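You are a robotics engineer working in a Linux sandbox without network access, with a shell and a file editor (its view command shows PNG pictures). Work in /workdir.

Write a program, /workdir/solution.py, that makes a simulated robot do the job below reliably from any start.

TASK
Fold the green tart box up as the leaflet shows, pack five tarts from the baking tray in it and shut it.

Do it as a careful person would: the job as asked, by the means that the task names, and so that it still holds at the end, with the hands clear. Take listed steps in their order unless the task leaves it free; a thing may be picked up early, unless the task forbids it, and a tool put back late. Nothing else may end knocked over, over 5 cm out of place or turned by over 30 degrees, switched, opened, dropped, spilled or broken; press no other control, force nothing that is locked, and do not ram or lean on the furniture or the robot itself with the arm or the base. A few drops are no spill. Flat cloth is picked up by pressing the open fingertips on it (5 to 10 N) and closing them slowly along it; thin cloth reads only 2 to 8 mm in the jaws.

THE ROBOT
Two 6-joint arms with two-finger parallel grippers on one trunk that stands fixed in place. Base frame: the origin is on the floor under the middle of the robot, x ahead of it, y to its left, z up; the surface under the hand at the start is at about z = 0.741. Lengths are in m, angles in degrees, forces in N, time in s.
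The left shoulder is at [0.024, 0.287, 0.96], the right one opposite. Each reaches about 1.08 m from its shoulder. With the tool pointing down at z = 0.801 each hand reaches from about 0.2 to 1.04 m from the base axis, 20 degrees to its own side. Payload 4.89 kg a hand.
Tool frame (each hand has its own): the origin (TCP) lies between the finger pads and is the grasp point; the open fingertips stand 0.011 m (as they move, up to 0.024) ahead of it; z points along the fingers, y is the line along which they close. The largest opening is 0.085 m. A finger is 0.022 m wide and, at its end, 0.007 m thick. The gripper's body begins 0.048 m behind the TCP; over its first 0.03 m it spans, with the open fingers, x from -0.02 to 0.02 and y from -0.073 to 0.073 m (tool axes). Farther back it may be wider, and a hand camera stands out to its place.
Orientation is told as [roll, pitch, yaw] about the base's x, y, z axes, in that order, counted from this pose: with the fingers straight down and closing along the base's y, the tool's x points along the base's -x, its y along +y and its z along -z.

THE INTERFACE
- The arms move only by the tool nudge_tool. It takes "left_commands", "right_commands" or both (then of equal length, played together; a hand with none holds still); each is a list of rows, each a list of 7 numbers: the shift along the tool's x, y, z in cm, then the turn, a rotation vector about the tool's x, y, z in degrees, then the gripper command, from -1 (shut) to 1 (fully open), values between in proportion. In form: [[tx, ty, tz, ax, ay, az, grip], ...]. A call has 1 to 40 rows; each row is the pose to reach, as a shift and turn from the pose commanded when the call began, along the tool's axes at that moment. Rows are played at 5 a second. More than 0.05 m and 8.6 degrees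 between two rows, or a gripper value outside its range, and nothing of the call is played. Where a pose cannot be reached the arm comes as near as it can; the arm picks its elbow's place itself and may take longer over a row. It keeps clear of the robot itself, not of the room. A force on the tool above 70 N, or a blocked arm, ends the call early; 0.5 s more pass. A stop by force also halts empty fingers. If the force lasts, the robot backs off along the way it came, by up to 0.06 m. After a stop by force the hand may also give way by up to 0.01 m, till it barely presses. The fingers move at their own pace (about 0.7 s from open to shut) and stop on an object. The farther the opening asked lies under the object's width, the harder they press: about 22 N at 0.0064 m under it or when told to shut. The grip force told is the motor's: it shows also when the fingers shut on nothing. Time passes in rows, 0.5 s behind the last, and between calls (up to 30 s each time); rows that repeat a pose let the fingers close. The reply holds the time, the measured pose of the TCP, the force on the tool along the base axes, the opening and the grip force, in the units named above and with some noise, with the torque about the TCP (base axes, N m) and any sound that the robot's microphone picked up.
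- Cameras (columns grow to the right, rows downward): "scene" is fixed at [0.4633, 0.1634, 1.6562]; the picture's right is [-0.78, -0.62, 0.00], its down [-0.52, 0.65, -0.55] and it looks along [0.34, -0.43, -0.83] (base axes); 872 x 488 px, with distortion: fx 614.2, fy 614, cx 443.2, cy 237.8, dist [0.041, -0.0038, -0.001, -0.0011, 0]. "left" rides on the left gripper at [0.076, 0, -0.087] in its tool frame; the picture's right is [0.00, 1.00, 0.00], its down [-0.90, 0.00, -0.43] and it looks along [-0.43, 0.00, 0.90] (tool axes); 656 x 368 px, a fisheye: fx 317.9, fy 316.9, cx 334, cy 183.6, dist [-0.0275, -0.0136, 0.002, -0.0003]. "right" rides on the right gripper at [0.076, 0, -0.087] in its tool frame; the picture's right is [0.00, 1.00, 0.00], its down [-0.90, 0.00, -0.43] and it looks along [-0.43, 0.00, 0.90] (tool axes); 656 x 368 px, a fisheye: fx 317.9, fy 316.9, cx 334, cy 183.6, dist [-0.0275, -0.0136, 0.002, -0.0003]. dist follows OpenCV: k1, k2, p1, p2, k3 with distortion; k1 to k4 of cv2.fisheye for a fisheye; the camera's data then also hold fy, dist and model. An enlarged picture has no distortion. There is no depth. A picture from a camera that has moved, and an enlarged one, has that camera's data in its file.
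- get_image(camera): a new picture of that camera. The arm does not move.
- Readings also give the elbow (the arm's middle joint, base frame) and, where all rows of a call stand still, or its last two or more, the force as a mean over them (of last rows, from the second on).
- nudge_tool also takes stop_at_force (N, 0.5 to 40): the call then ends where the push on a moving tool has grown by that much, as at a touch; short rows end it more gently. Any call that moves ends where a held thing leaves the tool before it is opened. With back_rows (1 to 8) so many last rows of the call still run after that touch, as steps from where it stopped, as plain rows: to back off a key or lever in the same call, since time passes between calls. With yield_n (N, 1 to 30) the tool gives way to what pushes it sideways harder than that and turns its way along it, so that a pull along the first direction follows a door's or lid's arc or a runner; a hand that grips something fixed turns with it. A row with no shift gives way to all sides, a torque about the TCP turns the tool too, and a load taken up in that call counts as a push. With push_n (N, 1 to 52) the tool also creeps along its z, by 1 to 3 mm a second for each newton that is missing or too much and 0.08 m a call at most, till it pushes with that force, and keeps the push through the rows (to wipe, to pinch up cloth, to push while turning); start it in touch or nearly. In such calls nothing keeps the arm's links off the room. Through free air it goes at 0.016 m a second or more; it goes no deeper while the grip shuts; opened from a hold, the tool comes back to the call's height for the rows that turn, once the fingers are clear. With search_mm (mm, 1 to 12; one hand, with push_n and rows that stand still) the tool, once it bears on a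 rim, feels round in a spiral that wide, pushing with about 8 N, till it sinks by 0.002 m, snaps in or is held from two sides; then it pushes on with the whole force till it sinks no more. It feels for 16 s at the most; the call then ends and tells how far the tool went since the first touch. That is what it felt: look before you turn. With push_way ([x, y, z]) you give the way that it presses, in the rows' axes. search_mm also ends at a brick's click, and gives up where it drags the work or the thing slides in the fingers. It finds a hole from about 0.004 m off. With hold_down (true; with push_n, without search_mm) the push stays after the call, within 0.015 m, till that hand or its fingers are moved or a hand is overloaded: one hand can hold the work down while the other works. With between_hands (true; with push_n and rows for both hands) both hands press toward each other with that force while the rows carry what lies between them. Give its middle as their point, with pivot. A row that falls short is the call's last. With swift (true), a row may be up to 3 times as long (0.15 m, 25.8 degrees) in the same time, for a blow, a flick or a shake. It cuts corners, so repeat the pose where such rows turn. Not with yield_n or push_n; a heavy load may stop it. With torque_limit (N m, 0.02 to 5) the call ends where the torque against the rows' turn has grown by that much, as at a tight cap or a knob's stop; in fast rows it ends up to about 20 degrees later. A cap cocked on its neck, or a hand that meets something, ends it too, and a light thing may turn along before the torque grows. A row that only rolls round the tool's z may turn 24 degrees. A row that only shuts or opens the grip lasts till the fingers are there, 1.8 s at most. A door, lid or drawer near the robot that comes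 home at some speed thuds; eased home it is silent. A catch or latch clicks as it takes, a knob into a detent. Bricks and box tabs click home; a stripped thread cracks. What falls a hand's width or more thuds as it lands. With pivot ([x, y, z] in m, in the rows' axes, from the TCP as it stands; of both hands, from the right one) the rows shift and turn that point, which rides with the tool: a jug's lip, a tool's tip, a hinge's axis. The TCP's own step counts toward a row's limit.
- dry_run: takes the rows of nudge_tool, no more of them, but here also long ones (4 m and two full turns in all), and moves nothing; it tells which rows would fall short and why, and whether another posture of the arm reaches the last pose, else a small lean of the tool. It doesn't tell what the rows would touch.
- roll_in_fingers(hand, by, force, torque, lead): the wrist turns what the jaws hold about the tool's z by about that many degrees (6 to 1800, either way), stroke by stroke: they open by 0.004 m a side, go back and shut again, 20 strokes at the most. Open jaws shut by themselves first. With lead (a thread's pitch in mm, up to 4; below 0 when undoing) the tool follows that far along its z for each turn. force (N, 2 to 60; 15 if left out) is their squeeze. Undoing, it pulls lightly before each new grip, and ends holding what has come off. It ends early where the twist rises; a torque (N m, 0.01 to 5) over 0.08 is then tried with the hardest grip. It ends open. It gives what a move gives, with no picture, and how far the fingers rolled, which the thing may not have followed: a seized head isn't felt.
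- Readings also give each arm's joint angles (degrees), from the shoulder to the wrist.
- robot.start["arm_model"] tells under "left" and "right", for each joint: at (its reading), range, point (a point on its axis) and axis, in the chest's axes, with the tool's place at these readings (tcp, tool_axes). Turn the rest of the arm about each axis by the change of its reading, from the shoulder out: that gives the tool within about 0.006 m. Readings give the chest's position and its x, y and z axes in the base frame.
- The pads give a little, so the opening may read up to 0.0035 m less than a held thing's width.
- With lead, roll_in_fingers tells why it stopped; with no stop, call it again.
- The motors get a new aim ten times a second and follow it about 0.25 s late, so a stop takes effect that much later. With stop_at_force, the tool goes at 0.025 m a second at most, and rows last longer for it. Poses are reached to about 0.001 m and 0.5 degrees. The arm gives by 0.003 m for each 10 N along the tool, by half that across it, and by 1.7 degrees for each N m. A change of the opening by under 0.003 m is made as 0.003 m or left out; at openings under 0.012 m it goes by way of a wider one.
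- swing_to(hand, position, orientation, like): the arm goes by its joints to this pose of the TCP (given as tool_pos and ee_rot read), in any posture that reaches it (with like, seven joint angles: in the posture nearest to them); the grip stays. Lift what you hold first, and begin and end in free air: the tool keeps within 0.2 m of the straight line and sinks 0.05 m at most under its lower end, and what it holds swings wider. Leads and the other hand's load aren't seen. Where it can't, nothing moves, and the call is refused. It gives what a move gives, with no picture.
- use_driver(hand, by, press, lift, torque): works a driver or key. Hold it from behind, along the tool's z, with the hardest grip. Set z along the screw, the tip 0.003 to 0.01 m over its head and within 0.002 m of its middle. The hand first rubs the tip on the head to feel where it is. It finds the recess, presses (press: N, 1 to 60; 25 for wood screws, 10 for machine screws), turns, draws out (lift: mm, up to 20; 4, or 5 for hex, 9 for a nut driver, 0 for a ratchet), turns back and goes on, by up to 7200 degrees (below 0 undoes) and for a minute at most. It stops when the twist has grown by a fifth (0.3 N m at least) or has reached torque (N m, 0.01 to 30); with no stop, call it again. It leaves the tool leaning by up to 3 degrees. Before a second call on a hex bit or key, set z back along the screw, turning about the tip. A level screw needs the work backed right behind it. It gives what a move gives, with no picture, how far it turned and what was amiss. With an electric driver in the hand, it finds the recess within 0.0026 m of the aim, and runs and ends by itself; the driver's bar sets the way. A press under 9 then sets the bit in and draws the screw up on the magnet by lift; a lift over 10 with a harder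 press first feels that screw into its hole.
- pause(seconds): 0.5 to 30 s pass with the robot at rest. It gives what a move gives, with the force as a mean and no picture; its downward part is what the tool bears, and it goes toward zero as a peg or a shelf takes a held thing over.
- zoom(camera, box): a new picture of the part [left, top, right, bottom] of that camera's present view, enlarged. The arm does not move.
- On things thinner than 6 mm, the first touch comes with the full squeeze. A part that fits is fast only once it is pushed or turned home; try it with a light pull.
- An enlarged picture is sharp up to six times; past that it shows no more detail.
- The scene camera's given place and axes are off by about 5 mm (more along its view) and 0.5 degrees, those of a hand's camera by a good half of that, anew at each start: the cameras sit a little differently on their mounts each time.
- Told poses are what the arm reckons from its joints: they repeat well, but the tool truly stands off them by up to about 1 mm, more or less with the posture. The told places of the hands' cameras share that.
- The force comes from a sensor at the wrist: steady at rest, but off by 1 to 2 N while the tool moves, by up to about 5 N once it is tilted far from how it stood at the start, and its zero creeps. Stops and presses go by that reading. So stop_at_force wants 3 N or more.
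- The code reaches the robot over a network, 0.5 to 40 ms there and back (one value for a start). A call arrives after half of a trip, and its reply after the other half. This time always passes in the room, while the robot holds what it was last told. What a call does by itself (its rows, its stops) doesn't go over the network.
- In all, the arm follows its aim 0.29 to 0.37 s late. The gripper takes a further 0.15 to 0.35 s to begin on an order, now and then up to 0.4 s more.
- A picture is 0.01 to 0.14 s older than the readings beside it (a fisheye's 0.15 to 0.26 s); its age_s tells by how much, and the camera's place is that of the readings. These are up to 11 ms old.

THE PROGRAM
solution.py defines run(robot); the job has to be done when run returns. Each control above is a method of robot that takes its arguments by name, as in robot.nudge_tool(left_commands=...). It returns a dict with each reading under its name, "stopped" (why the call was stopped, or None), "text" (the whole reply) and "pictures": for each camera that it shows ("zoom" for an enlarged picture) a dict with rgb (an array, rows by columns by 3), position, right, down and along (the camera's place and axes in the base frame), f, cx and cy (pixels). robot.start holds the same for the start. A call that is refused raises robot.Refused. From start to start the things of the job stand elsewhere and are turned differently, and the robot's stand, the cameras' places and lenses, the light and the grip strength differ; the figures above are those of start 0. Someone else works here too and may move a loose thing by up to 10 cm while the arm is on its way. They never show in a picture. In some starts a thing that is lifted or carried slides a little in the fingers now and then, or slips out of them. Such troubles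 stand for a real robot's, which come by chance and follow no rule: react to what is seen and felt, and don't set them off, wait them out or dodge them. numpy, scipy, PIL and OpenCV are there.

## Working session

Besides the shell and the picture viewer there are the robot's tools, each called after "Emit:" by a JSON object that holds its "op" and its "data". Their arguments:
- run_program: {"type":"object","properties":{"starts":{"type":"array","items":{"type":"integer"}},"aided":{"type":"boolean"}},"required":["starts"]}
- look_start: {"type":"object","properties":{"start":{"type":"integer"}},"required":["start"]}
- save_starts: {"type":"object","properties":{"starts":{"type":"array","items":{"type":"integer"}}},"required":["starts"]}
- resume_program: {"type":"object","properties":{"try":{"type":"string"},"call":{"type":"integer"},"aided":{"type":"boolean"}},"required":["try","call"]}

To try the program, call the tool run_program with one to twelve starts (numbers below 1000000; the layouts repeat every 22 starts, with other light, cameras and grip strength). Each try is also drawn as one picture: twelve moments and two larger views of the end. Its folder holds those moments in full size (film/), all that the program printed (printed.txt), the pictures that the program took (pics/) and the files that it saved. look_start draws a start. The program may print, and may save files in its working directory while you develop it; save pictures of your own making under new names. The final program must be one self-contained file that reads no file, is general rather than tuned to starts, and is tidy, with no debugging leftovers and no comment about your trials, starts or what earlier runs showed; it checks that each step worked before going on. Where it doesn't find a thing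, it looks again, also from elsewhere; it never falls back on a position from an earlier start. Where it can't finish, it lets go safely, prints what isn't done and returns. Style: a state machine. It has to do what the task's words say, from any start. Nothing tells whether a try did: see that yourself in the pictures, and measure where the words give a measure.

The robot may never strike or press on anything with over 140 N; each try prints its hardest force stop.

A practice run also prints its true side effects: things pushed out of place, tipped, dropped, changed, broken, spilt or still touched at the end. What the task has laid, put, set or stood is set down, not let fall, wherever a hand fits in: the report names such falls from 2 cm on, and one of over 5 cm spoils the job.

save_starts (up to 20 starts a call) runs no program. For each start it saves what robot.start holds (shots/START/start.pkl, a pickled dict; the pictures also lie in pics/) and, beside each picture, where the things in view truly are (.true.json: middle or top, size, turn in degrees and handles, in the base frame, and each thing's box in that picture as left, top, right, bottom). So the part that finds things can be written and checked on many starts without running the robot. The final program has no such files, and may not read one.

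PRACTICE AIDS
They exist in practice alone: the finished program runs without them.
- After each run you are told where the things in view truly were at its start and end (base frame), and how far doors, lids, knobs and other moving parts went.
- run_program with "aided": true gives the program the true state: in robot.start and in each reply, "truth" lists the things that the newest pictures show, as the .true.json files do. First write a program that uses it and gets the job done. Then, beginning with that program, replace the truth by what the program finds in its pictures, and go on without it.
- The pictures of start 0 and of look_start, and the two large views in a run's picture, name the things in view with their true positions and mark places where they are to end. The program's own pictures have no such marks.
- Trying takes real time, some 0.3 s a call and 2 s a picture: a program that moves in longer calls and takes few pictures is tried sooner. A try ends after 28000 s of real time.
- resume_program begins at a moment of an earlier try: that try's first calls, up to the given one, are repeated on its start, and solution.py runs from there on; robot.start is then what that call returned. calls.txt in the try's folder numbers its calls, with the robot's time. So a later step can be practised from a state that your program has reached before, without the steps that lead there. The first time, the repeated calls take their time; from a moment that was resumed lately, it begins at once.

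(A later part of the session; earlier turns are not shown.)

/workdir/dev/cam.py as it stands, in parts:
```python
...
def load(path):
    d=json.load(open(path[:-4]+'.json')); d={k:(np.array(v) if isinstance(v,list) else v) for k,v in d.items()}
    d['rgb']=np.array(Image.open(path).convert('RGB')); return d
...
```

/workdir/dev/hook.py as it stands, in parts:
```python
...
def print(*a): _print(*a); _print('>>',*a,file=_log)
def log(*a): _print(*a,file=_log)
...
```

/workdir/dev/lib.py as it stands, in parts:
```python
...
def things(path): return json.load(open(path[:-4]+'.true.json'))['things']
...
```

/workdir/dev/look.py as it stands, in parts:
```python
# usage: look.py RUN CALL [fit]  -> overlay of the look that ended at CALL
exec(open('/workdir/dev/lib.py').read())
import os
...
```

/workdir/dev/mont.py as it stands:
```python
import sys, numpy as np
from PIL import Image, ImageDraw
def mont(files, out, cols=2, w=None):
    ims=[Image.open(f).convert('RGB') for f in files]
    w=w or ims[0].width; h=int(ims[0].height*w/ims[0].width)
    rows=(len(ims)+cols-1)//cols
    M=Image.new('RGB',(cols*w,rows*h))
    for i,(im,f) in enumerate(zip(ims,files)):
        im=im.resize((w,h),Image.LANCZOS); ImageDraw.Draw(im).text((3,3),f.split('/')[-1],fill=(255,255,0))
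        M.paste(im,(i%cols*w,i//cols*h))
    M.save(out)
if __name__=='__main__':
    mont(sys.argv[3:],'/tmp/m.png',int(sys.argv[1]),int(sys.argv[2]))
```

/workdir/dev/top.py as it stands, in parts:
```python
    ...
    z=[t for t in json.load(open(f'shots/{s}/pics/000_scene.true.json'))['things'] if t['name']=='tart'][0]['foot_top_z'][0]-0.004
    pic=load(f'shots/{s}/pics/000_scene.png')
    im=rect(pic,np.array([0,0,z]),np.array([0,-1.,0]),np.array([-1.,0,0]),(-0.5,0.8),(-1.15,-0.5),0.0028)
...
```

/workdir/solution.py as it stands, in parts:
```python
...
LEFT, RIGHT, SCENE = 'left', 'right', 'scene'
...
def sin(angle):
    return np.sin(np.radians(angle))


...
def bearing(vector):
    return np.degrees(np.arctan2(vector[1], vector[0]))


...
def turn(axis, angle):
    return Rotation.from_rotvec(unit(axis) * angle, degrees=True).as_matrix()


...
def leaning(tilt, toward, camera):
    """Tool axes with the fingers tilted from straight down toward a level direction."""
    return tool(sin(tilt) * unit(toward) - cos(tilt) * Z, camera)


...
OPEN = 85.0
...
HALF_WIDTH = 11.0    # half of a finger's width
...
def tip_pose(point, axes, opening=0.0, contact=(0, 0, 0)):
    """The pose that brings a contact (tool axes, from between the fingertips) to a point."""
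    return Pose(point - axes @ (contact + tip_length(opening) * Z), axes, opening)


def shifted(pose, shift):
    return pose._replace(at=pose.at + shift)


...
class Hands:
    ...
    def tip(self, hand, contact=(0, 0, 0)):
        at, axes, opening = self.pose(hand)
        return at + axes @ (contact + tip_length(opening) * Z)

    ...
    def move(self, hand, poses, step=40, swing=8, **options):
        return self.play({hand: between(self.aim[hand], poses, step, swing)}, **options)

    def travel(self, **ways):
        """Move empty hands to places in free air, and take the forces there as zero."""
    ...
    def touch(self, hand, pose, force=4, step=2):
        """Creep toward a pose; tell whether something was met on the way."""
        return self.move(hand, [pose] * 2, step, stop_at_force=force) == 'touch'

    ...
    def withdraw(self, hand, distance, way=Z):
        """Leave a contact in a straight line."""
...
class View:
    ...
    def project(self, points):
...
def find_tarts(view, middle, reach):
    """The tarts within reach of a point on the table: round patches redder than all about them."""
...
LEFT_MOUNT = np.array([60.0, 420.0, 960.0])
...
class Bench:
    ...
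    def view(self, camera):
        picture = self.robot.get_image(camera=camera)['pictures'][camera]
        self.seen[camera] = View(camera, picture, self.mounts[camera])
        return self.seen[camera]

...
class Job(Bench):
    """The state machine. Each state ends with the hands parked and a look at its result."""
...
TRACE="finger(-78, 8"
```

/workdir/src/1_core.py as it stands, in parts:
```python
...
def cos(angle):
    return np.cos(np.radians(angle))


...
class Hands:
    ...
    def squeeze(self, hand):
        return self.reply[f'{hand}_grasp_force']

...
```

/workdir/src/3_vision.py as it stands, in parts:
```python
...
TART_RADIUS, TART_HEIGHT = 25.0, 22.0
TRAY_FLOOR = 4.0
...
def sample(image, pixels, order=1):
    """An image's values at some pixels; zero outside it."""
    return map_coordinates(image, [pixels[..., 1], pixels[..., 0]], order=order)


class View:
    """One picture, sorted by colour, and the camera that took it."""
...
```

View /workdir/runs/059_start17/film.png

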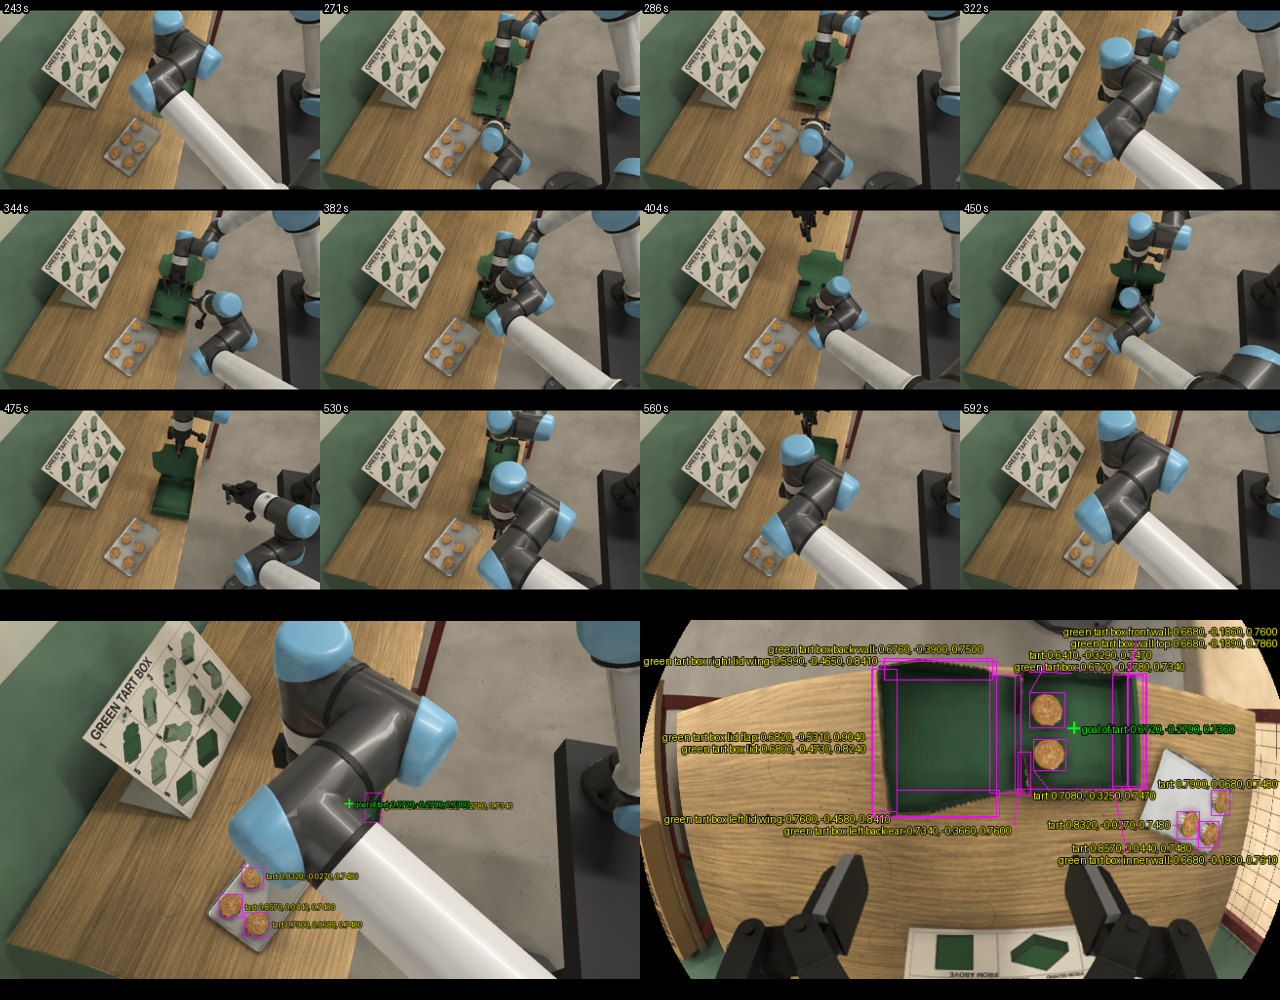

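```bash
cd /workdir && ls runs/059_start17/pics | tail -14; python3 - <<'E'
import json
T=json.load(open('shots/17/pics/000_scene.true.json'))['things']
for t in T:
    if 'box' not in t['name'] or t['name']=='green tart box': print(t)
E
cat > dev/build.sh <<'E'
#!/bin/bash
# usage: [EXTRA=file] [TRACE=..] dev/build.sh [STOP_STATE|-] [TRIES|0] [RUN CALL]
cd /workdir; cat src/[1-9]_*.py dev/hook.py $EXTRA > solution.py
echo "STOP='$1'; TRIES=${2:-0}" >> solution.py
if [ -n "$3" ]; then echo "RESUME=('$3',$4)" >> solution.py; else echo "RESUME=None" >> solution.py; fi
echo "TRACE=\"$TRACE\"" >> solution.py
python3 -m py_compile solution.py
E
cat > dev/x1.py <<'E'

def _pt(self, tart, x, y, tilt):
    hands = self.hands
    heading = turn(Z, max(bearing(tart - LEFT_MOUNT) - 25, -90)) @ X
    axes, height = leaning(tilt, heading, heading), 8 + HALF_WIDTH * sin(tilt)
    hands.travel(left=[tip_pose(tart + 90 * Z, axes, OPEN)])
    tart = find_tarts(self.view(LEFT), tart, 20)[0]
    def tr():
        T=[t for t in hands.reply['truth'] if t['name']=='tart']; t=min(T,key=lambda t:np.linalg.norm(1000*np.array(t['centre'])-hands.tip(LEFT))); log({k:v for k,v in t.items() if k not in('name','box','boxes')})
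    hands.travel(left=[tip_pose(tart + 42 * Z, axes, 62)]); log(tart); tr()
    hands.touch(LEFT, tip_pose(tart + height * Z, axes, 62), 4, 3)
    grip = tip_pose(tart + height * Z, axes, 42.5)
    hands.move(LEFT, [tip_pose(tart + height * Z, axes, 52)] * 2 + [grip] * 4); tr(); log(hands.reply['text'][:300], hands.reply['stopped'])
    hands.move(LEFT, [shifted(grip, 34 * Z)], step=12); tr()
    v=self.view(RIGHT); u=v.project(hands.tip(LEFT)); self.robot.zoom(camera=RIGHT,box=[int(u[0]-40),int(u[1]-40),int(u[0]+40),int(u[1]+40)])
    v=self.view(SCENE); u=v.project(hands.tip(LEFT)); self.robot.zoom(camera=SCENE,box=[int(u[0]-70),int(u[1]-70),int(u[0]+70),int(u[1]+70)])
    self.view(LEFT)
    hands.move(LEFT, [grip]*2, step=6); tr()
    hands.move(LEFT, [tip_pose(hands.tip(LEFT), hands.aim[LEFT].axes, 57)] * 4); tr()
    hands.withdraw(LEFT, 60)
    raise _Halt
Job.pack_tart=_pt
E
EXTRA=dev/x1.py dev/build.sh - 1 059_start17 250
```

```text
295_right.json
295_right.png
297_left.json
297_left.png
307_left.json
307_left.png
308_right.json
308_right.png
310_left.json
310_left.png
319_left.json
319_left.png
320_right.json
320_right.png
{'name': 'green tart box', 'centre': [0.712, -0.378, 0.734], 'size': [0.173, 0.183, 0.003], 'yaw': -155.0, 'tilt': 0, 'foot_top_z': [0.733, 0.736], 'box': [409, 156, 518, 246]}
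{'name': 'tart', 'centre': [0.764, -0.002, 0.748], 'size': [0.05, 0.05, 0.022], 'yaw': -50.0, 'tilt': 0, 'foot_top_z': [0.737, 0.759], 'box': [363, 358, 395, 390]}
{'name': 'tart', 'centre': [0.806, -0.097, 0.748], 'size': [0.05, 0.05, 0.022], 'yaw': 0.0, 'tilt': 0, 'foot_top_z': [0.737, 0.759], 'box': [357, 301, 387, 330]}
{'name': 'tart', 'centre': [0.857, 0.044, 0.748], 'size': [0.05, 0.05, 0.022], 'yaw': 160.0, 'tilt': 0, 'foot_top_z': [0.737, 0.759], 'box': [298, 372, 330, 404]}
{'name': 'tart', 'centre': [0.832, -0.027, 0.748], 'size': [0.05, 0.05, 0.022], 'yaw': -100.0, 'tilt': 0, 'foot_top_z': [0.737, 0.759], 'box': [329, 335, 359, 365]}
{'name': 'tart', 'centre': [0.79, 0.068, 0.748], 'size': [0.05, 0.05, 0.022], 'yaw': -150.0, 'tilt': 0, 'foot_top_z': [0.737, 0.759], 'box': [333, 397, 367, 430]}
```

Emit:
{"op": "resume_program", "data": {"try": "059_start17", "call": 250, "aided": true}}

```text
start 17: the program ran to its end; ended at 550 s after 14 calls; force stops 0; side effects: tart broken; picture: runs/060_start17/film.png
truly, at the start (base frame, m): green tart box middle [0.712, -0.378, 0.734], turned -155.0 degrees; tart middle [0.764, -0.002, 0.748], turned -50.0 degrees; green tart box inside top [0.713, -0.38, 0.736], turned -155.0 degrees; tart middle [0.806, -0.097, 0.748], turned 0.0 degrees; tart middle [0.857, 0.044, 0.748], turned 160.0 degrees; tart middle [0.832, -0.027, 0.748], turned -100.0 degrees; tart middle [0.79, 0.068, 0.748], turned -150.0 degrees; green tart box right side middle [0.61, -0.425, 0.734], turned to 0.0 degrees (shut 90.0, open 0.0); green tart box right front ear middle [0.561, -0.318, 0.734], turned to -0.0 degrees (shut 90.0, open 0.0); green tart box front wall middle [0.663, -0.271, 0.734], turned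 to -0.0 degrees (shut 90.0, open 0.0); green tart box wall top middle [0.651, -0.245, 0.734], turned to -0.0 degrees (shut 90.0, open 0.0); green tart box inner wall middle [0.64, -0.219, 0.734], turned to 0.0 degrees (shut 90.0, open 0.0); green tart box right back ear middle [0.659, -0.531, 0.734], turned to 0.0 degrees (shut 90.0, open 0.0); green tart box back wall middle [0.761, -0.485, 0.734], turned to -0.0 degrees (shut 90.0, open 0.0); green tart box left side middle [0.814, -0.331, 0.734], turned to 0.0 degrees (shut 90.0, open 0.0); green tart box left front ear middle [0.765, -0.225, 0.734], turned to -0.0 degrees (shut 90.0, open 0.0)
truly, at the end (base frame, m): green tart box middle [0.671, -0.278, 0.734], turned -179.0 degrees; tart middle [0.806, -0.098, 0.748], turned 0.0 degrees; green tart box inside top [0.671, -0.28, 0.736], turned -179.0 degrees; tart middle [0.857, 0.044, 0.748], turned 160.0 degrees; tart middle [0.832, -0.027, 0.748], turned -100.0 degrees; tart middle [0.79, 0.068, 0.748], turned -150.0 degrees; tart middle [0.764, -0.002, 0.748], turned -50.0 degrees; baking tray middle [0.798, -0.014, 0.738], turned 160.0 degrees; green tart box left front ear middle [0.727, -0.188, 0.761], turned to 89.9 degrees (shut 90.0, open 0.0); green tart box lid flap middle [0.676, -0.53, 0.906], turned to 59.5 degrees (shut 90.0, open 0.0); green tart box wall top middle [0.669, -0.189, 0.786], turned to 80.6 degrees (shut 90.0, open 0.0); green tart box front wall middle [0.669, -0.186, 0.76], turned to 89.5 degrees (shut 90.0, open 0.0); green tart box inner wall middle [0.669, -0.193, 0.761], turned to 98.5 degrees (shut 90.0, open 0.0); green tart box left lid wing middle [0.755, -0.46, 0.842], turned to 95.1 degrees (shut 90.0, open 0.0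); green tart box left side middle [0.758, -0.276, 0.76], turned to 88.6 degrees (shut 90.0, open 0.0); green tart box lid middle [0.675, -0.473, 0.825], turned to 7.2 degrees (shut 90.0, open 0.0)
truly, parts that move: green tart box right side turns from 90 (shut) to 0 (open) degrees: 0 at the start, 0 to 90 on the way, 88.6 at the end; green tart box right front ear turns from 90 (shut) to 0 (open) degrees: -0 at the start, -0 to 90.1 on the way, 89.9 at the end; green tart box front wall turns from 90 (shut) to 0 (open) degrees: -0 at the start, -0 to 90.5 on the way, 89.5 at the end; green tart box wall top turns from 90 (shut) to 0 (open) degrees: -0 at the start, -0.1 to 97.9 on the way, 80.6 at the end; green tart box inner wall turns from 90 (shut) to 0 (open) degrees: 0 at the start, 0 to 111.6 on the way, 98.5 at the end; green tart box right back ear turns from 90 (shut) to 0 (open) degrees: 0 at the start, 0 to 90 on the way, 84.1 at the end; green tart box back wall turns from 90 (shut) to 0 (open) degrees: -0 at the start, -0.2 to 90.5 on the way, 36.8 at the end; green tart box left side turns from 90 (shut) to 0 (open) degrees: 0 at the start, 0 to 90.2 on the way, 88.6 at the end
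calls 264 real 17 FL60 FWG95 LID7 NW94 WT81 FB84 BW37 FW90 IW98 FF90 FS89
```

```bash
cd /workdir && cat runs/060_start17/log.txt | cut -c1-300; ls runs/060_start17/pics | tail -12; f=$(ls runs/060_start17/pics/*.png | tail -5); python3 - $f <<'E'
import sys
from PIL import Image
fs=sys.argv[1:]
M=Image.new('RGB',(1500,420))
x=0
for f in (fs[1],fs[3],fs[4]):
    im=Image.open(f); im=im.resize((int(im.width*400/im.height),400)); M.paste(im,(x,0)); x+=im.width
M.save('/tmp/m.png')
E
```

```text
===== pack_tarts 250 t=532 FL60 FWG95 LID7 NW94 WT81 FB84 BW37 FW90 IW98
251 pack_tarts:1114 L(-135.6 -179.0 90.6)w84.8/0.0 F(0 0 1) d(0 0 -0 t0) FF90 FS89  
253 pack_tarts:1114 L(-138.1 -178.2 41.6)w62.0/0.0 F(0 -0 -1) d(0 0 -0 t0)  
[805.2 -97.3 732.9]
{'centre': [0.806, -0.097, 0.748], 'size': [0.05, 0.05, 0.022], 'yaw': 0.0, 'tilt': 0, 'foot_top_z': [0.737, 0.759]}
254 pack_tarts:1114 L(-137.1 -177.8 13.8)w62.0/0.1 F(1 0 0) d(0 0 -0 t0)  
255 pack_tarts:1114 L(-136.8 -177.7 14.1)w43.3/1.6 F(-0 0 -0) d(0 0 -0 t0) SLIP 
{'centre': [0.805, -0.098, 0.748], 'size': [0.05, 0.05, 0.022], 'yaw': 0.0, 'tilt': 0, 'foot_top_z': [0.737, 0.759]}
clock: 543.5
left_tool_pos: [0.7992, -0.0882, 0.7658]
left_ee_rot: [-0.1, 30.2, 120.3]
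left_ft_force: [-0.2, 0.5, 0.9]
left_mean force: [-0.15, 0.5, 0.83]
left_wrist_torque: [-0.04, 0.03, -0.02]
left_opening: 0.0433
left_grasp_force: 1.6
left_joint angles: [21.0, 60.8, 0.0, 65.7, 151.0, 71.7, 145.3] stopped in row 6 (left hand): the held thing left the tool; the commanded pose is now the measured one
256 pack_tarts:1114 L(-137.7 -178.4 47.4)w43.5/1.9 F(0 0 -1) d(0 0 -0 t0)  
{'centre': [0.806, -0.097, 0.781], 'size': [0.05, 0.05, 0.022], 'yaw': 0.0, 'tilt': 0, 'foot_top_z': [0.77, 0.792]}
258 pack_tarts:1114  
260 pack_tarts:1114  
262 pack_tarts:1114 L(-137.3 -178.0 13.9)w43.5/1.9 F(0 0 1) d(0 0 -0 t0)  
{'centre': [0.805, -0.098, 0.748], 'size': [0.05, 0.05, 0.022], 'yaw': 0.0, 'tilt': 0, 'foot_top_z': [0.737, 0.759]}
263 pack_tarts:1114 L(-137.8 -178.5 14.0)w56.8/0.1 F(0 -0 1) d(0 0 -0 t0)  
{'centre': [0.806, -0.098, 0.748], 'size': [0.05, 0.05, 0.022], 'yaw': 0.0, 'tilt': 0, 'foot_top_z': [0.737, 0.759]}
264 pack_tarts:1114 L(-137.2 -178.4 73.8)w56.8/0.1 F(-0 0 -0) d(0 0 -0 t0)  
===== end 264 t=550 FL60 FWG95 LID7 NW94 WT81 FB84 BW37 FW90 IW98 FF90 FS89
>> calls 264 real 17 FL60 FWG95 LID7 NW94 WT81 FB84 BW37 FW90 IW98 FF90 FS89
299_left.json
299_left.png
304_right.json
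304_right.png
305_zoom.json
305_zoom.png
306_scene.json
306_scene.png
307_zoom.json
307_zoom.png
308_left.json
308_left.png
```

View /tmp/m.png

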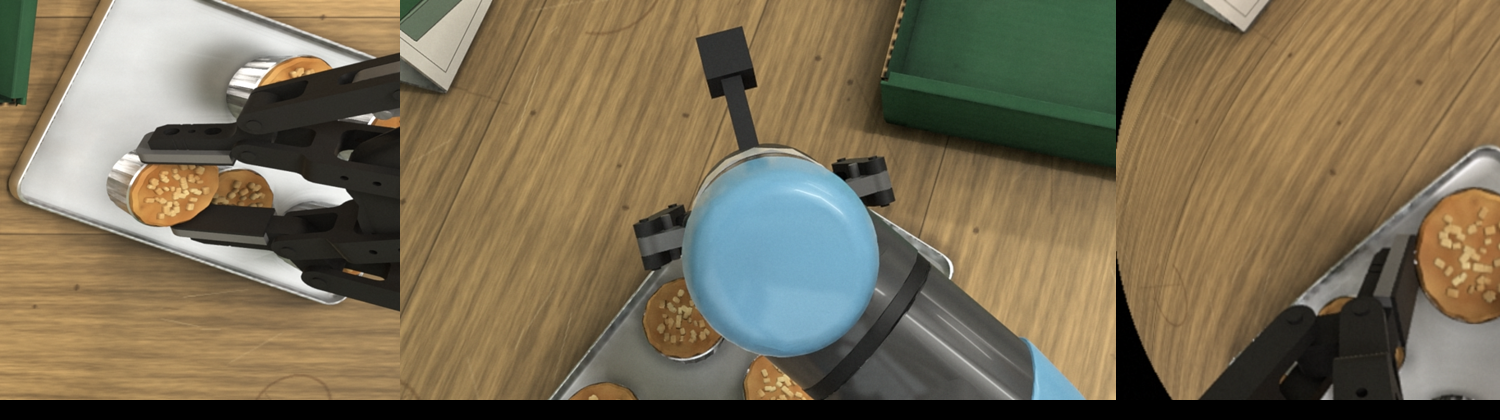

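```bash
cd /workdir && cat > dev/x1.py <<'E'

def _pts(self):
    hands = self.hands
    for tart,tilt,ws in (((806,-97),30,(54,50.5,47.2,44,40.8)),((832,-27),30,(55,51.5,48.2,45,41.8)),((764,-2),30,(53,49.5,46.2,43,39.8)),((790,68),0,(54,50.5,47.2,44,40.8,37.5)),((857,44),15,(53,46))):
        tart=np.r_[tart,self.box['z']]
        heading = turn(Z, max(bearing(tart - LEFT_MOUNT) - 25, -90)) @ X
        axes, height = leaning(tilt, heading, heading), 8 + HALF_WIDTH * sin(tilt)
        hands.travel(left=[tip_pose(tart + 70 * Z, axes, 62),tip_pose(tart + 42 * Z, axes, 62)])
        hands.touch(LEFT, tip_pose(tart + height * Z, axes, 62), 4, 3)
        for w in ws:
            grip = tip_pose(tart + height * Z, axes, w)
            hands.move(LEFT, [grip] * 4)
            if 45.5<w<49:
                hands.move(LEFT, [shifted(grip, 12 * Z)]*3, step=6)
                T=[t for t in hands.reply['truth'] if t['name']=='tart']; t=min(T,key=lambda t:np.linalg.norm(1000*np.array(t['centre'])-hands.tip(LEFT))); log(t['centre'],t['tilt'])
                hands.move(LEFT, [grip]*2, step=6)
        hands.move(LEFT, [tip_pose(hands.tip(LEFT), hands.aim[LEFT].axes, 57)] * 4)
        hands.withdraw(LEFT, 60)
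    self.view(LEFT)
    raise _Halt
Job.pack_tarts=_pts
E
EXTRA=dev/x1.py dev/build.sh - 1 059_start17 250
```

```text
(no output)
```

Emit:
{"op": "resume_program", "data": {"try": "059_start17", "call": 250, "aided": true}}

```text
start 17: the program ran to its end; ended at 624 s after 54 calls; force stops 0; side effects: tart broken; tart broken; picture: runs/061_start17/film.png
truly, at the start (base frame, m): green tart box middle [0.712, -0.378, 0.734], turned -155.0 degrees; tart middle [0.764, -0.002, 0.748], turned -50.0 degrees; green tart box inside top [0.713, -0.38, 0.736], turned -155.0 degrees; tart middle [0.806, -0.097, 0.748], turned 0.0 degrees; tart middle [0.857, 0.044, 0.748], turned 160.0 degrees; tart middle [0.832, -0.027, 0.748], turned -100.0 degrees; tart middle [0.79, 0.068, 0.748], turned -150.0 degrees; green tart box right side middle [0.61, -0.425, 0.734], turned to 0.0 degrees (shut 90.0, open 0.0); green tart box right front ear middle [0.561, -0.318, 0.734], turned to -0.0 degrees (shut 90.0, open 0.0); green tart box front wall middle [0.663, -0.271, 0.734], turned to -0.0 degrees (shut 90.0, open 0.0); green tart box wall top middle [0.651, -0.245, 0.734], turned to -0.0 degrees (shut 90.0, open 0.0); green tart box inner wall middle [0.64, -0.219, 0.734], turned to 0.0 degrees (shut 90.0, open 0.0); green tart box right back ear middle [0.659, -0.531, 0.734], turned to 0.0 degrees (shut 90.0, open 0.0); green tart box back wall middle [0.761, -0.485, 0.734], turned to -0.0 degrees (shut 90.0, open 0.0); green tart box left side middle [0.814, -0.331, 0.734], turned to 0.0 degrees (shut 90.0, open 0.0); green tart box left front ear middle [0.765, -0.225, 0.734], turned to -0.0 degrees (shut 90.0, open 0.0)
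truly, at the end (base frame, m): green tart box middle [0.671, -0.278, 0.734], turned -179.0 degrees; tart middle [0.765, -0.002, 0.748], turned -50.0 degrees; green tart box inside top [0.671, -0.28, 0.736], turned -179.0 degrees; tart middle [0.806, -0.098, 0.748], turned 3.0 degrees; tart middle [0.857, 0.044, 0.748], turned 160.0 degrees; tart middle [0.832, -0.028, 0.748], turned -100.0 degrees; tart middle [0.79, 0.07, 0.748], turned -150.0 degrees; baking tray middle [0.798, -0.014, 0.738], turned 160.0 degrees; green tart box lid flap middle [0.676, -0.53, 0.906], turned to 59.5 degrees (shut 90.0, open 0.0); green tart box left lid wing middle [0.755, -0.46, 0.842], turned to 95.1 degrees (shut 90.0, open 0.0); green tart box lid middle [0.675, -0.473, 0.825], turned to 7.2 degrees (shut 90.0, open 0.0); green tart box right lid wing middle [0.594, -0.463, 0.842], turned to 94.1 degrees (shut 90.0, open 0.0); green tart box left front ear middle [0.727, -0.188, 0.761], turned to 89.9 degrees (shut 90.0, open 0.0); green tart box left back ear middle [0.732, -0.368, 0.76], turned to 84.1 degrees (shut 90.0, open 0.0); green tart box back wall middle [0.673, -0.39, 0.75], turned to 36.8 degrees (shut 90.0, open 0.0); green tart box wall top middle [0.669, -0.189, 0.786], turned to 80.6 degrees (shut 90.0, open 0.0)
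truly, parts that move: green tart box right side turns from 90 (shut) to 0 (open) degrees: 0 at the start, 0 to 0 on the way, 0 at the end; green tart box right front ear turns from 90 (shut) to 0 (open) degrees: -0 at the start, -0 to 89.9 on the way, 89.9 at the end; green tart box front wall turns from 90 (shut) to 0 (open) degrees: -0 at the start, -0 to 89.5 on the way, 89.5 at the end; green tart box wall top turns from 90 (shut) to 0 (open) degrees: -0 at the start, -0 to 80.6 on the way, 80.6 at the end; green tart box inner wall turns from 90 (shut) to 0 (open) degrees: 0 at the start, 0 to 98.5 on the way, 98.5 at the end; green tart box right back ear turns from 90 (shut) to 0 (open) degrees: 0 at the start, 0 to 0 on the way, 0 at the end; green tart box back wall turns from 90 (shut) to 0 (open) degrees: -0 at the start, -0 to 36.8 on the way, 36.8 at the end; green tart box left side turns from 90 (shut) to 0 (open) degrees: 0 at the start, 0 to 88.6 on the way, 88.6 at the end
calls 304 real 77 FL60 FWG95 LID7 NW94 WT81 FB84 BW37 FW90 IW98 FS89 NF90 FF90
```

```bash
cd /workdir && sed -E 's/ d\(.*t0\)//' runs/061_start17/log.txt | grep -v -E 'w(6[12]|5[67])\.' | cut -c1-120
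```

```text
===== pack_tarts 250 t=532 FL60 FWG95 LID7 NW94 WT81 FB84 BW37 FW90 IW98
253 L(-138.5 -178.1 13.3)w54.0/0.0 F(0 0 -1)  
254 L(-138.6 -177.9 12.8)w50.8/0.1 F(0 0 -1)  
255 L(-137.6 -178.5 14.0)w47.6/1.7 F(-0 0 0)  
256 L(-137.7 -178.4 25.5)w47.6/0.9 F(0 0 -2)  
[0.806, -0.097, 0.759] 0
257 L(-137.7 -178.1 14.0)w47.2/1.1 F(-1 1 0)  
258 L(-137.7 -178.1 14.0)w44.8/3.2 F(-0 0 0)  
259 L(-137.7 -178.2 13.2)w42.8/0.9 F(-0 0 0) SLIP 
264 L(-165.6 -247.3 12.9)w55.6/0.1 F(1 -0 -0)  
265 L(-164.7 -247.5 13.3)w51.7/0.0 F(0 -0 -1)  
266 L(-164.9 -247.3 12.8)w48.4/0.6 F(-0 -0 -1)  
267 L(-164.9 -247.2 25.2)w48.4/0.3 F(-0 -0 -1)  
[0.831, -0.027, 0.76] 1
268 L(-165.2 -247.2 13.2)w48.4/0.2 F(-0 -0 1)  
269 L(-165.0 -247.4 12.7)w46.3/1.3 F(0 -0 1) SLIP 
270 L(-164.9 -248.3 13.3)w42.4/5.5 F(-0 -0 0)  
275 L(-97.7 -274.1 13.9)w53.6/0.1 F(0 0 1)  
276 L(-97.9 -273.8 13.2)w49.6/0.0 F(0 0 1)  
277 L(-98.1 -273.9 13.3)w46.3/1.4 F(0 0 1)  
278 L(-98.2 -273.6 25.5)w46.3/1.7 F(-0 0 0)  
[0.764, -0.002, 0.76] 0
279 L(-98.2 -273.6 13.6)w46.3/1.9 F(0 -0 0)  
280 L(-97.9 -274.5 13.7)w44.0/4.2 F(1 0 0)  
281 L(-98.1 -274.4 14.0)w41.6/3.8 F(1 0 1) SLIP 
286 L(-125.6 -343.4 8.3)w53.6/0.0 F(-0 -0 0)  
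287 L(-125.6 -343.4 7.8)w50.8/0.1 F(0 0 0)  
288 L(-125.9 -343.3 8.9)w46.3/2.0 F(0 0 1)  
289 L(-125.5 -343.3 20.2)w46.3/2.0 F(-0 -0 -1)  
[0.79, 0.069, 0.759] 0
290 L(-125.7 -343.3 8.4)w46.1/1.5 F(0 0 1)  
291 L(-125.6 -344.3 8.3)w44.4/3.9 F(0 0 1)  
292 L(-125.6 -344.2 8.4)w42.4/6.0 F(0 0 1)  
293 L(-125.6 -344.4 8.5)w40.0/7.7 F(0 0 1)  
298 L(-192.2 -317.6 11.0)w53.2/0.1 F(0 -0 -1)  
299 L(-192.2 -318.2 11.2)w45.6/2.6 F(-0 -0 -1)  
300 L(-192.4 -318.1 22.7)w45.6/1.9 F(0 -0 -1)  
[0.857, 0.044, 0.76] 0
301 L(-192.1 -318.0 10.5)w45.6/1.9 F(-1 -0 -1)  
304 FF90  
===== end 304 t=624 FL60 FWG95 LID7 NW94 WT81 FB84 BW37 FW90 IW98 FS89 NF90 FF90
>> calls 304 real 77 FL60 FWG95 LID7 NW94 WT81 FB84 BW37 FW90 IW98 FS89 NF90 FF90
```

```bash
cd /workdir
cat > dev/t_tarts.py <<'E'
exec(open('/workdir/dev/lib.py').read())
ims=[]
for s in range(20):
    f=f'shots/{s}/pics/000_left.png'
    T=things(f'shots/{s}/pics/000_scene.png')+things(f)
    P=np.unique(1000*np.array([t['centre'] for t in T if t['name']=='tart']),axis=0)
    v=View(LEFT,load(f),np.zeros(6)); m=P.mean(0)+11*Z
    sh=np.arange(-150,150,1.0); grid=m-sh[:,None,None]*X-sh[:,None]*Y
    px=v.project(grid).astype(np.float32)
    im=cv2.remap(np.array(v.picture['rgb']),px[...,0],px[...,1],cv2.INTER_LINEAR); cv2.putText(im,f'{s} n{len(P)}',(3,15),0,0.5,(255,255,0)); ims.append(im)
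Image.fromarray(np.vstack([np.hstack(ims[i:i+5]) for i in range(0,20,5)])).save('/tmp/m.png')
E
python3 dev/t_tarts.py
```

```text
(no output)
```

View /tmp/m.png

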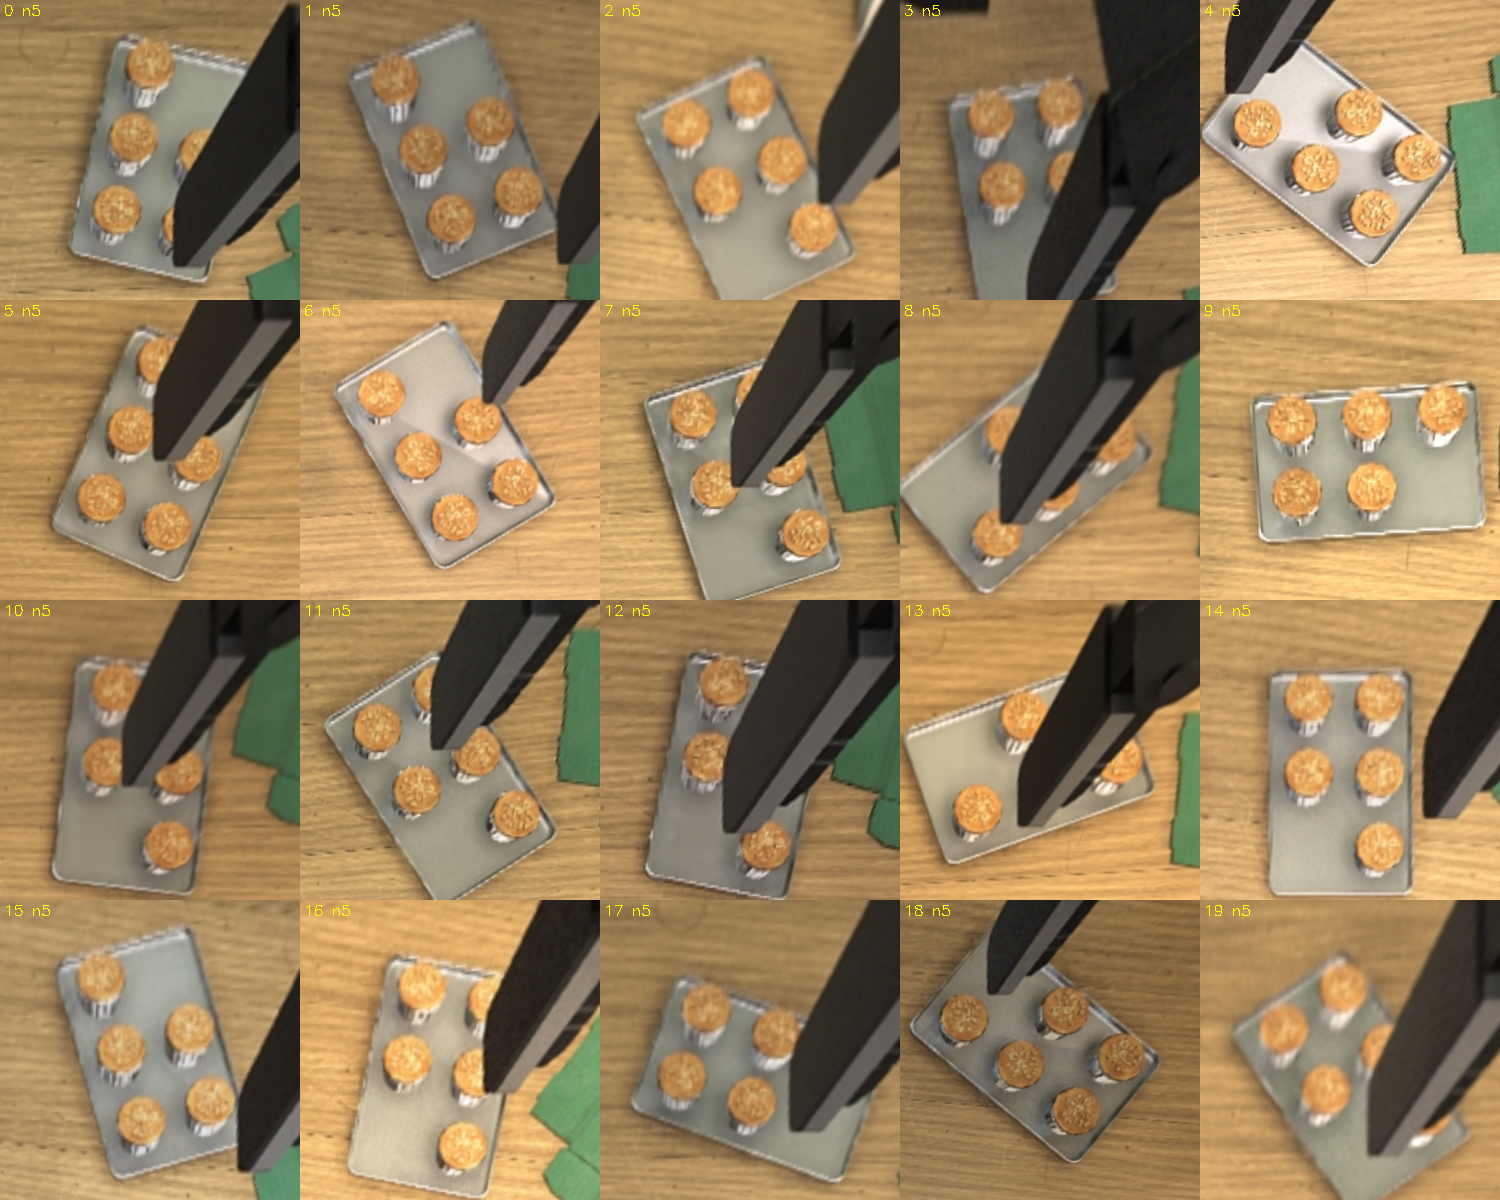

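```bash
cd /workdir && cat > dev/t_tarts.py <<'E'
exec(open('/workdir/dev/lib.py').read())
R=lambda r: np.array([(r*cos(a),r*sin(a),0) for a in range(0,360,15)])
for s in range(20):
    o=f'{s:2d}'
    T=things(f'shots/{s}/pics/000_scene.png')+things(f'shots/{s}/pics/000_left.png')
    P=np.unique(1000*np.array([t['centre'] for t in T if t['name']=='tart']),axis=0)+11*Z
    for cam in (LEFT,SCENE):
        f=f'shots/{s}/pics/000_{cam}.png'
        v=View(cam,load(f),np.zeros(6)); m=P.mean(0)
        sh=np.arange(-150,150,3.0); grid=m-sh[:,None,None]*X-sh[:,None]*Y
        px=v.project(grid); ok=sample(v.wood*v.backdrop,px,0)>0
        for feat in (v.warmth,v.redness,v.warmth+v.redness):
            feat=cv2.GaussianBlur(feat,(0,0),0.7)
            w=sample(feat,px)[ok]
            a=[sample(feat,v.project(p+R(16))) for p in P]; a=max(a,key=lambda q:q.min())
            o+=' | w %.2f/%.2f t %.2f/%.2f'%(np.median(w),np.percentile(w,75),np.percentile(a,15),np.median(a))
    print(o.replace('0.','.'))
E
python3 dev/t_tarts.py
```

```text
 0 | w .28/.28 t .12/.32 | w .10/.10 t .04/.12 | w .38/.38 t .16/.44 | w .30/.30 t .27/.38 | w .11/.11 t .11/.15 | w .40/.41 t .38/.53
 1 | w .28/.29 t .33/.36 | w .10/.11 t .14/.15 | w .39/.39 t .47/.51 | w .30/.31 t .11/.34 | w .11/.12 t .04/.15 | w .41/.42 t .16/.48
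 2 | w .31/.32 t .27/.37 | w .11/.12 t .11/.14 | w .42/.44 t .38/.51 | w .32/.34 t .23/.37 | w .13/.14 t .10/.15 | w .45/.48 t .34/.52
 3 | w .28/.28 t .21/.29 | w .10/.11 t .09/.12 | w .38/.39 t .30/.40 | w .27/.28 t .06/.24 | w .11/.11 t .04/.11 | w .38/.39 t .10/.35
 4 | w .28/.29 t .28/.34 | w .11/.11 t .11/.13 | w .38/.41 t .38/.47 | w .28/.28 t .21/.30 | w .11/.11 t .09/.11 | w .38/.39 t .30/.41
 5 | w .33/.34 t .38/.40 | w .12/.12 t .15/.16 | w .45/.46 t .53/.56 | w .30/.31 t .32/.34 | w .11/.11 t .11/.12 | w .41/.42 t .43/.46
 6 | w .30/.32 t .37/.39 | w .12/.12 t .15/.16 | w .41/.44 t .52/.55 | w .29/.29 t .27/.35 | w .11/.12 t .12/.15 | w .40/.41 t .39/.49
 7 | w .30/.30 t .33/.37 | w .10/.10 t .13/.15 | w .40/.41 t .45/.52 | w .24/.26 t .18/.34 | w .07/.08 t .07/.11 | w .32/.33 t .25/.46
 8 | w .31/.32 t .24/.37 | w .11/.12 t .10/.15 | w .42/.43 t .34/.52 | w .28/.29 t .27/.33 | w .10/.11 t .12/.13 | w .38/.40 t .38/.46
 9 | w .31/.31 t .35/.38 | w .11/.11 t .13/.15 | w .41/.42 t .46/.50 | w .29/.29 t .10/.34 | w .10/.10 t .03/.12 | w .38/.40 t .13/.46
10 | w .32/.33 t .39/.41 | w .12/.13 t .16/.17 | w .44/.45 t .54/.58 | w .28/.29 t .31/.34 | w .11/.12 t .14/.15 | w .38/.41 t .45/.49
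11 | w .30/.31 t .35/.39 | w .10/.11 t .14/.15 | w .40/.42 t .48/.54 | w .25/.26 t .13/.22 | w .09/.09 t .06/.09 | w .34/.35 t .19/.31
12 | w .29/.30 t .36/.38 | w .11/.12 t .15/.16 | w .41/.41 t .51/.53 | w .29/.30 t .28/.36 | w .11/.11 t .12/.15 | w .40/.41 t .39/.51
13 | w .36/.36 t .42/.43 | w .13/.13 t .16/.17 | w .49/.50 t .58/.60 | w .33/.34 t .30/.34 | w .12/.12 t .11/.12 | w .44/.45 t .41/.46
14 | w .30/.31 t .29/.35 | w .11/.12 t .11/.13 | w .41/.42 t .41/.48 | w .27/.28 t .21/.31 | w .10/.10 t .09/.12 | w .37/.38 t .29/.43
15 | w .26/.27 t .27/.32 | w .09/.10 t .10/.11 | w .35/.36 t .35/.43 | w .25/.26 t .21/.31 | w .09/.10 t .09/.12 | w .34/.35 t .29/.43
16 | w .33/.34 t .33/.36 | w .12/.12 t .11/.13 | w .45/.46 t .46/.48 | w .34/.35 t .28/.37 | w .13/.14 t .11/.13 | w .47/.49 t .39/.49
17 | w .28/.29 t .31/.36 | w .10/.10 t .12/.14 | w .38/.39 t .43/.50 | w .26/.27 t .32/.36 | w .09/.09 t .12/.13 | w .35/.36 t .45/.50
18 | w .31/.33 t .37/.40 | w .12/.12 t .15/.16 | w .42/.45 t .52/.56 | w .23/.25 t -.00/.24 | w .09/.10 t .00/.11 | w .33/.35 t .00/.34
19 | w .31/.31 t .36/.39 | w .11/.12 t .14/.15 | w .42/.43 t .51/.54 | w .29/.29 t .18/.37 | w .10/.10 t .07/.14 | w .39/.40 t .25/.52
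```

```bash
cd /workdir && cat runs/060_start17/pics/305_zoom.json; echo; cat runs/060_start17/pics/304_right.json; echo; cat runs/060_start17/pics/307_zoom.json; echo; python3 dev/mont.py 2 656 runs/059_start17/pics/{294_left,297_left,319_left}.png runs/060_start17/pics/308_left.png
```

```text
{"position": [0.6694, -0.4602, 1.1349], "right": [0.0205, 0.9998, -0.0019], "down": [0.9796, -0.0197, 0.2], "along": [0.1999, -0.006, -0.9798], "f": 1096.5, "cx": -812.4, "cy": 125.5, "age_s": 0.21}
{"position": [0.6694, -0.4602, 1.1349], "right": [0.0205, 0.9998, -0.0019], "down": [0.9796, -0.0197, 0.2], "along": [0.1999, -0.006, -0.9798], "f": 317.9, "cx": 334.0, "cy": 183.6, "fy": 316.9, "dist": [-0.0275, -0.0136, 0.002, -0.0003], "model": "fisheye", "age_s": 0.214}
{"position": [0.5976, 0.2625, 1.6601], "right": [-0.9704, -0.2417, 0.0], "down": [-0.2059, 0.8268, -0.5235], "along": [0.1265, -0.5079, -0.852], "f": 2029.7, "cx": 693.5, "cy": -0.7, "age_s": 0.073}
```

View /tmp/m.png

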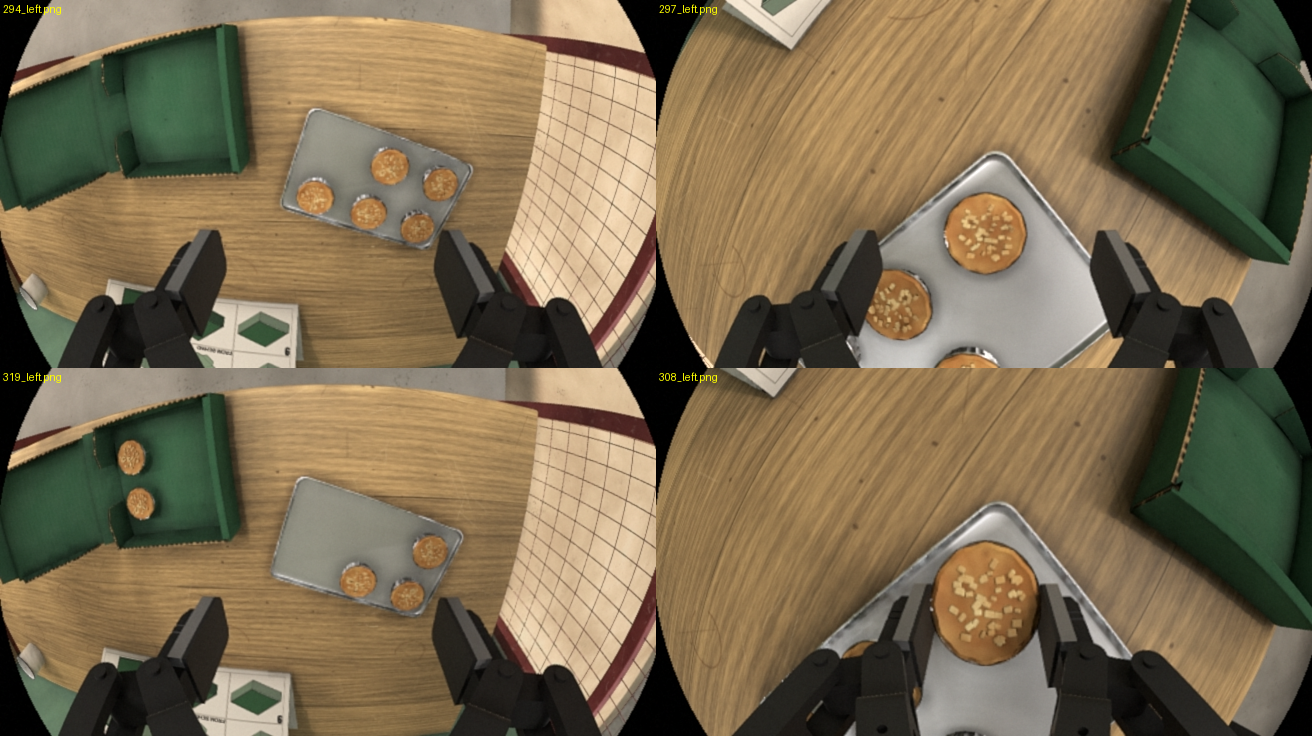

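```bash
cd /workdir && cat > dev/t_tarts.py <<'E'
exec(open('/workdir/dev/lib.py').read())
def feats(view,middle,reach,sig=1.5):
    shifts = np.arange(-reach - 40, reach + 41, 1.0)
    grid = middle + shifts[:, None, None] * X + shifts[:, None] * Y
    pixels = view.project(grid + (TRAY_FLOOR + TART_HEIGHT) * Z)
    rgb=np.float32(view.picture['rgb'])
    shade=cv2.GaussianBlur(np.float32(sample(np.log(rgb[...,1]+rgb[...,2]+20),pixels)),(0,0),sig)
    xx,yy,xy=(cv2.Sobel(shade,-1,a,b)/4 for a,b in((2,0),(0,2),(1,1)))
    warm=np.uint8(sample(view.wood*view.backdrop,pixels,0))
    flakes=np.sqrt(np.maximum(xx*yy-xy*xy,0))
    disc=lambda r: cv2.getStructuringElement(cv2.MORPH_ELLIPSE,(2*r+1,2*r+1))
    mean=lambda im,r: cv2.filter2D(np.float32(im),-1,disc(r)/disc(r).sum())
    return grid,1000*mean(np.minimum(flakes,0.008),13),mean(warm,20)
def test(f,P,z,cam=LEFT):
    v=View(cam,load(f),np.zeros(6)); m=np.r_[830,50,z]
    grid,s,w=feats(v,m,260)
    s=s*(w>0.95)
    d=np.linalg.norm(grid[...,None,:2]-P[:,:2],axis=-1)
    bad=s*(d.min(-1)>40)*(grid[...,0]>620)
    print(f.split('/')[1],[round(float((s*(d[...,i]<9)).max()),1) for i in range(len(P))],'false %.1f'%bad.max(),grid.reshape(-1,3)[bad.argmax()][:2],'med %.2f'%np.median(s[s>0]))
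for s in range(20):
    T=things(f'shots/{s}/pics/000_scene.png')+things(f'shots/{s}/pics/000_left.png')
    P=np.unique(1000*np.array([t['centre'] for t in T if t['name']=='tart']),axis=0)
    test(f'shots/{s}/pics/000_left.png',P,P[0,2]-15)
    if s==17:
        for n in (294,297): test(f'runs/059_start17/pics/{n}_left.png',P,733)
E
python3 dev/t_tarts.py
```

```text
0 [0.0, 3.4, 0.0, 2.9, 2.7] false 2.4 [709. 125.] med 1.26
1 [2.9, 3.1, 3.0, 2.9, 2.9] false 2.3 [670. 100.] med 1.18
2 [2.6, 2.8, 2.6, 2.4, 2.3] false 2.6 [831. 284.] med 0.79
3 [0.0, 2.5, 0.0, 0.0, 2.6] false 2.8 [704. 348.] med 1.33
4 [3.2, 3.3, 3.3, 3.2, 3.1] false 2.8 [799. 350.] med 1.35
5 [3.3, 3.2, 3.0, 3.2, 0.0] false 2.5 [738. 333.] med 1.10
6 [3.1, 3.2, 3.2, 3.0, 2.9] false 2.6 [725. 350.] med 1.27
7 [3.5, 3.4, 0.0, 3.3, 0.0] false 2.7 [664. 350.] med 1.31
8 [2.7, 0.0, 0.0, 0.0, 0.0] false 2.1 [689. 350.] med 0.86
9 [3.2, 3.3, 3.3, 3.1, 3.3] false 2.7 [674.  81.] med 1.42
10 [3.3, 2.3, 3.1, -0.0, 3.1] false 2.2 [763. 187.] med 1.02
11 [3.2, 3.3, 3.3, 0.0, 0.0] false 2.6 [949. 328.] med 1.23
12 [3.4, 0.0, 3.3, 0.0, 3.1] false 2.9 [711. 340.] med 1.30
13 [3.3, 0.0, 0.0, 3.1, 0.0] false 3.2 [781. 350.] med 1.16
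14 [2.9, 3.3, 3.2, 3.0, 3.0] false 2.6 [673. 347.] med 1.19
15 [3.0, 2.8, 2.8, 2.9, 2.8] false 2.4 [704.  67.] med 1.17
16 [2.9, 0.0, 2.9, 0.0, 2.8] false 2.7 [632. 328.] med 1.31
17 [2.9, 2.9, 0.0, 3.0, 2.6] false 2.5 [727. 100.] med 1.05
059_start17 [3.4, 3.3, 3.0, 3.3, 3.1] false 2.9 [ 933. -250.] med 1.24
059_start17 [0.0, 0.0, 3.6, 3.5, 0.0] false 2.6 [1036. -120.] med 1.40
18 [3.3, 3.3, 3.2, 3.3, 3.2] false 2.9 [953. 346.] med 1.60
19 [0.0, 2.5, 0.0, 2.3, 2.4] false 2.2 [715. 349.] med 0.91
```

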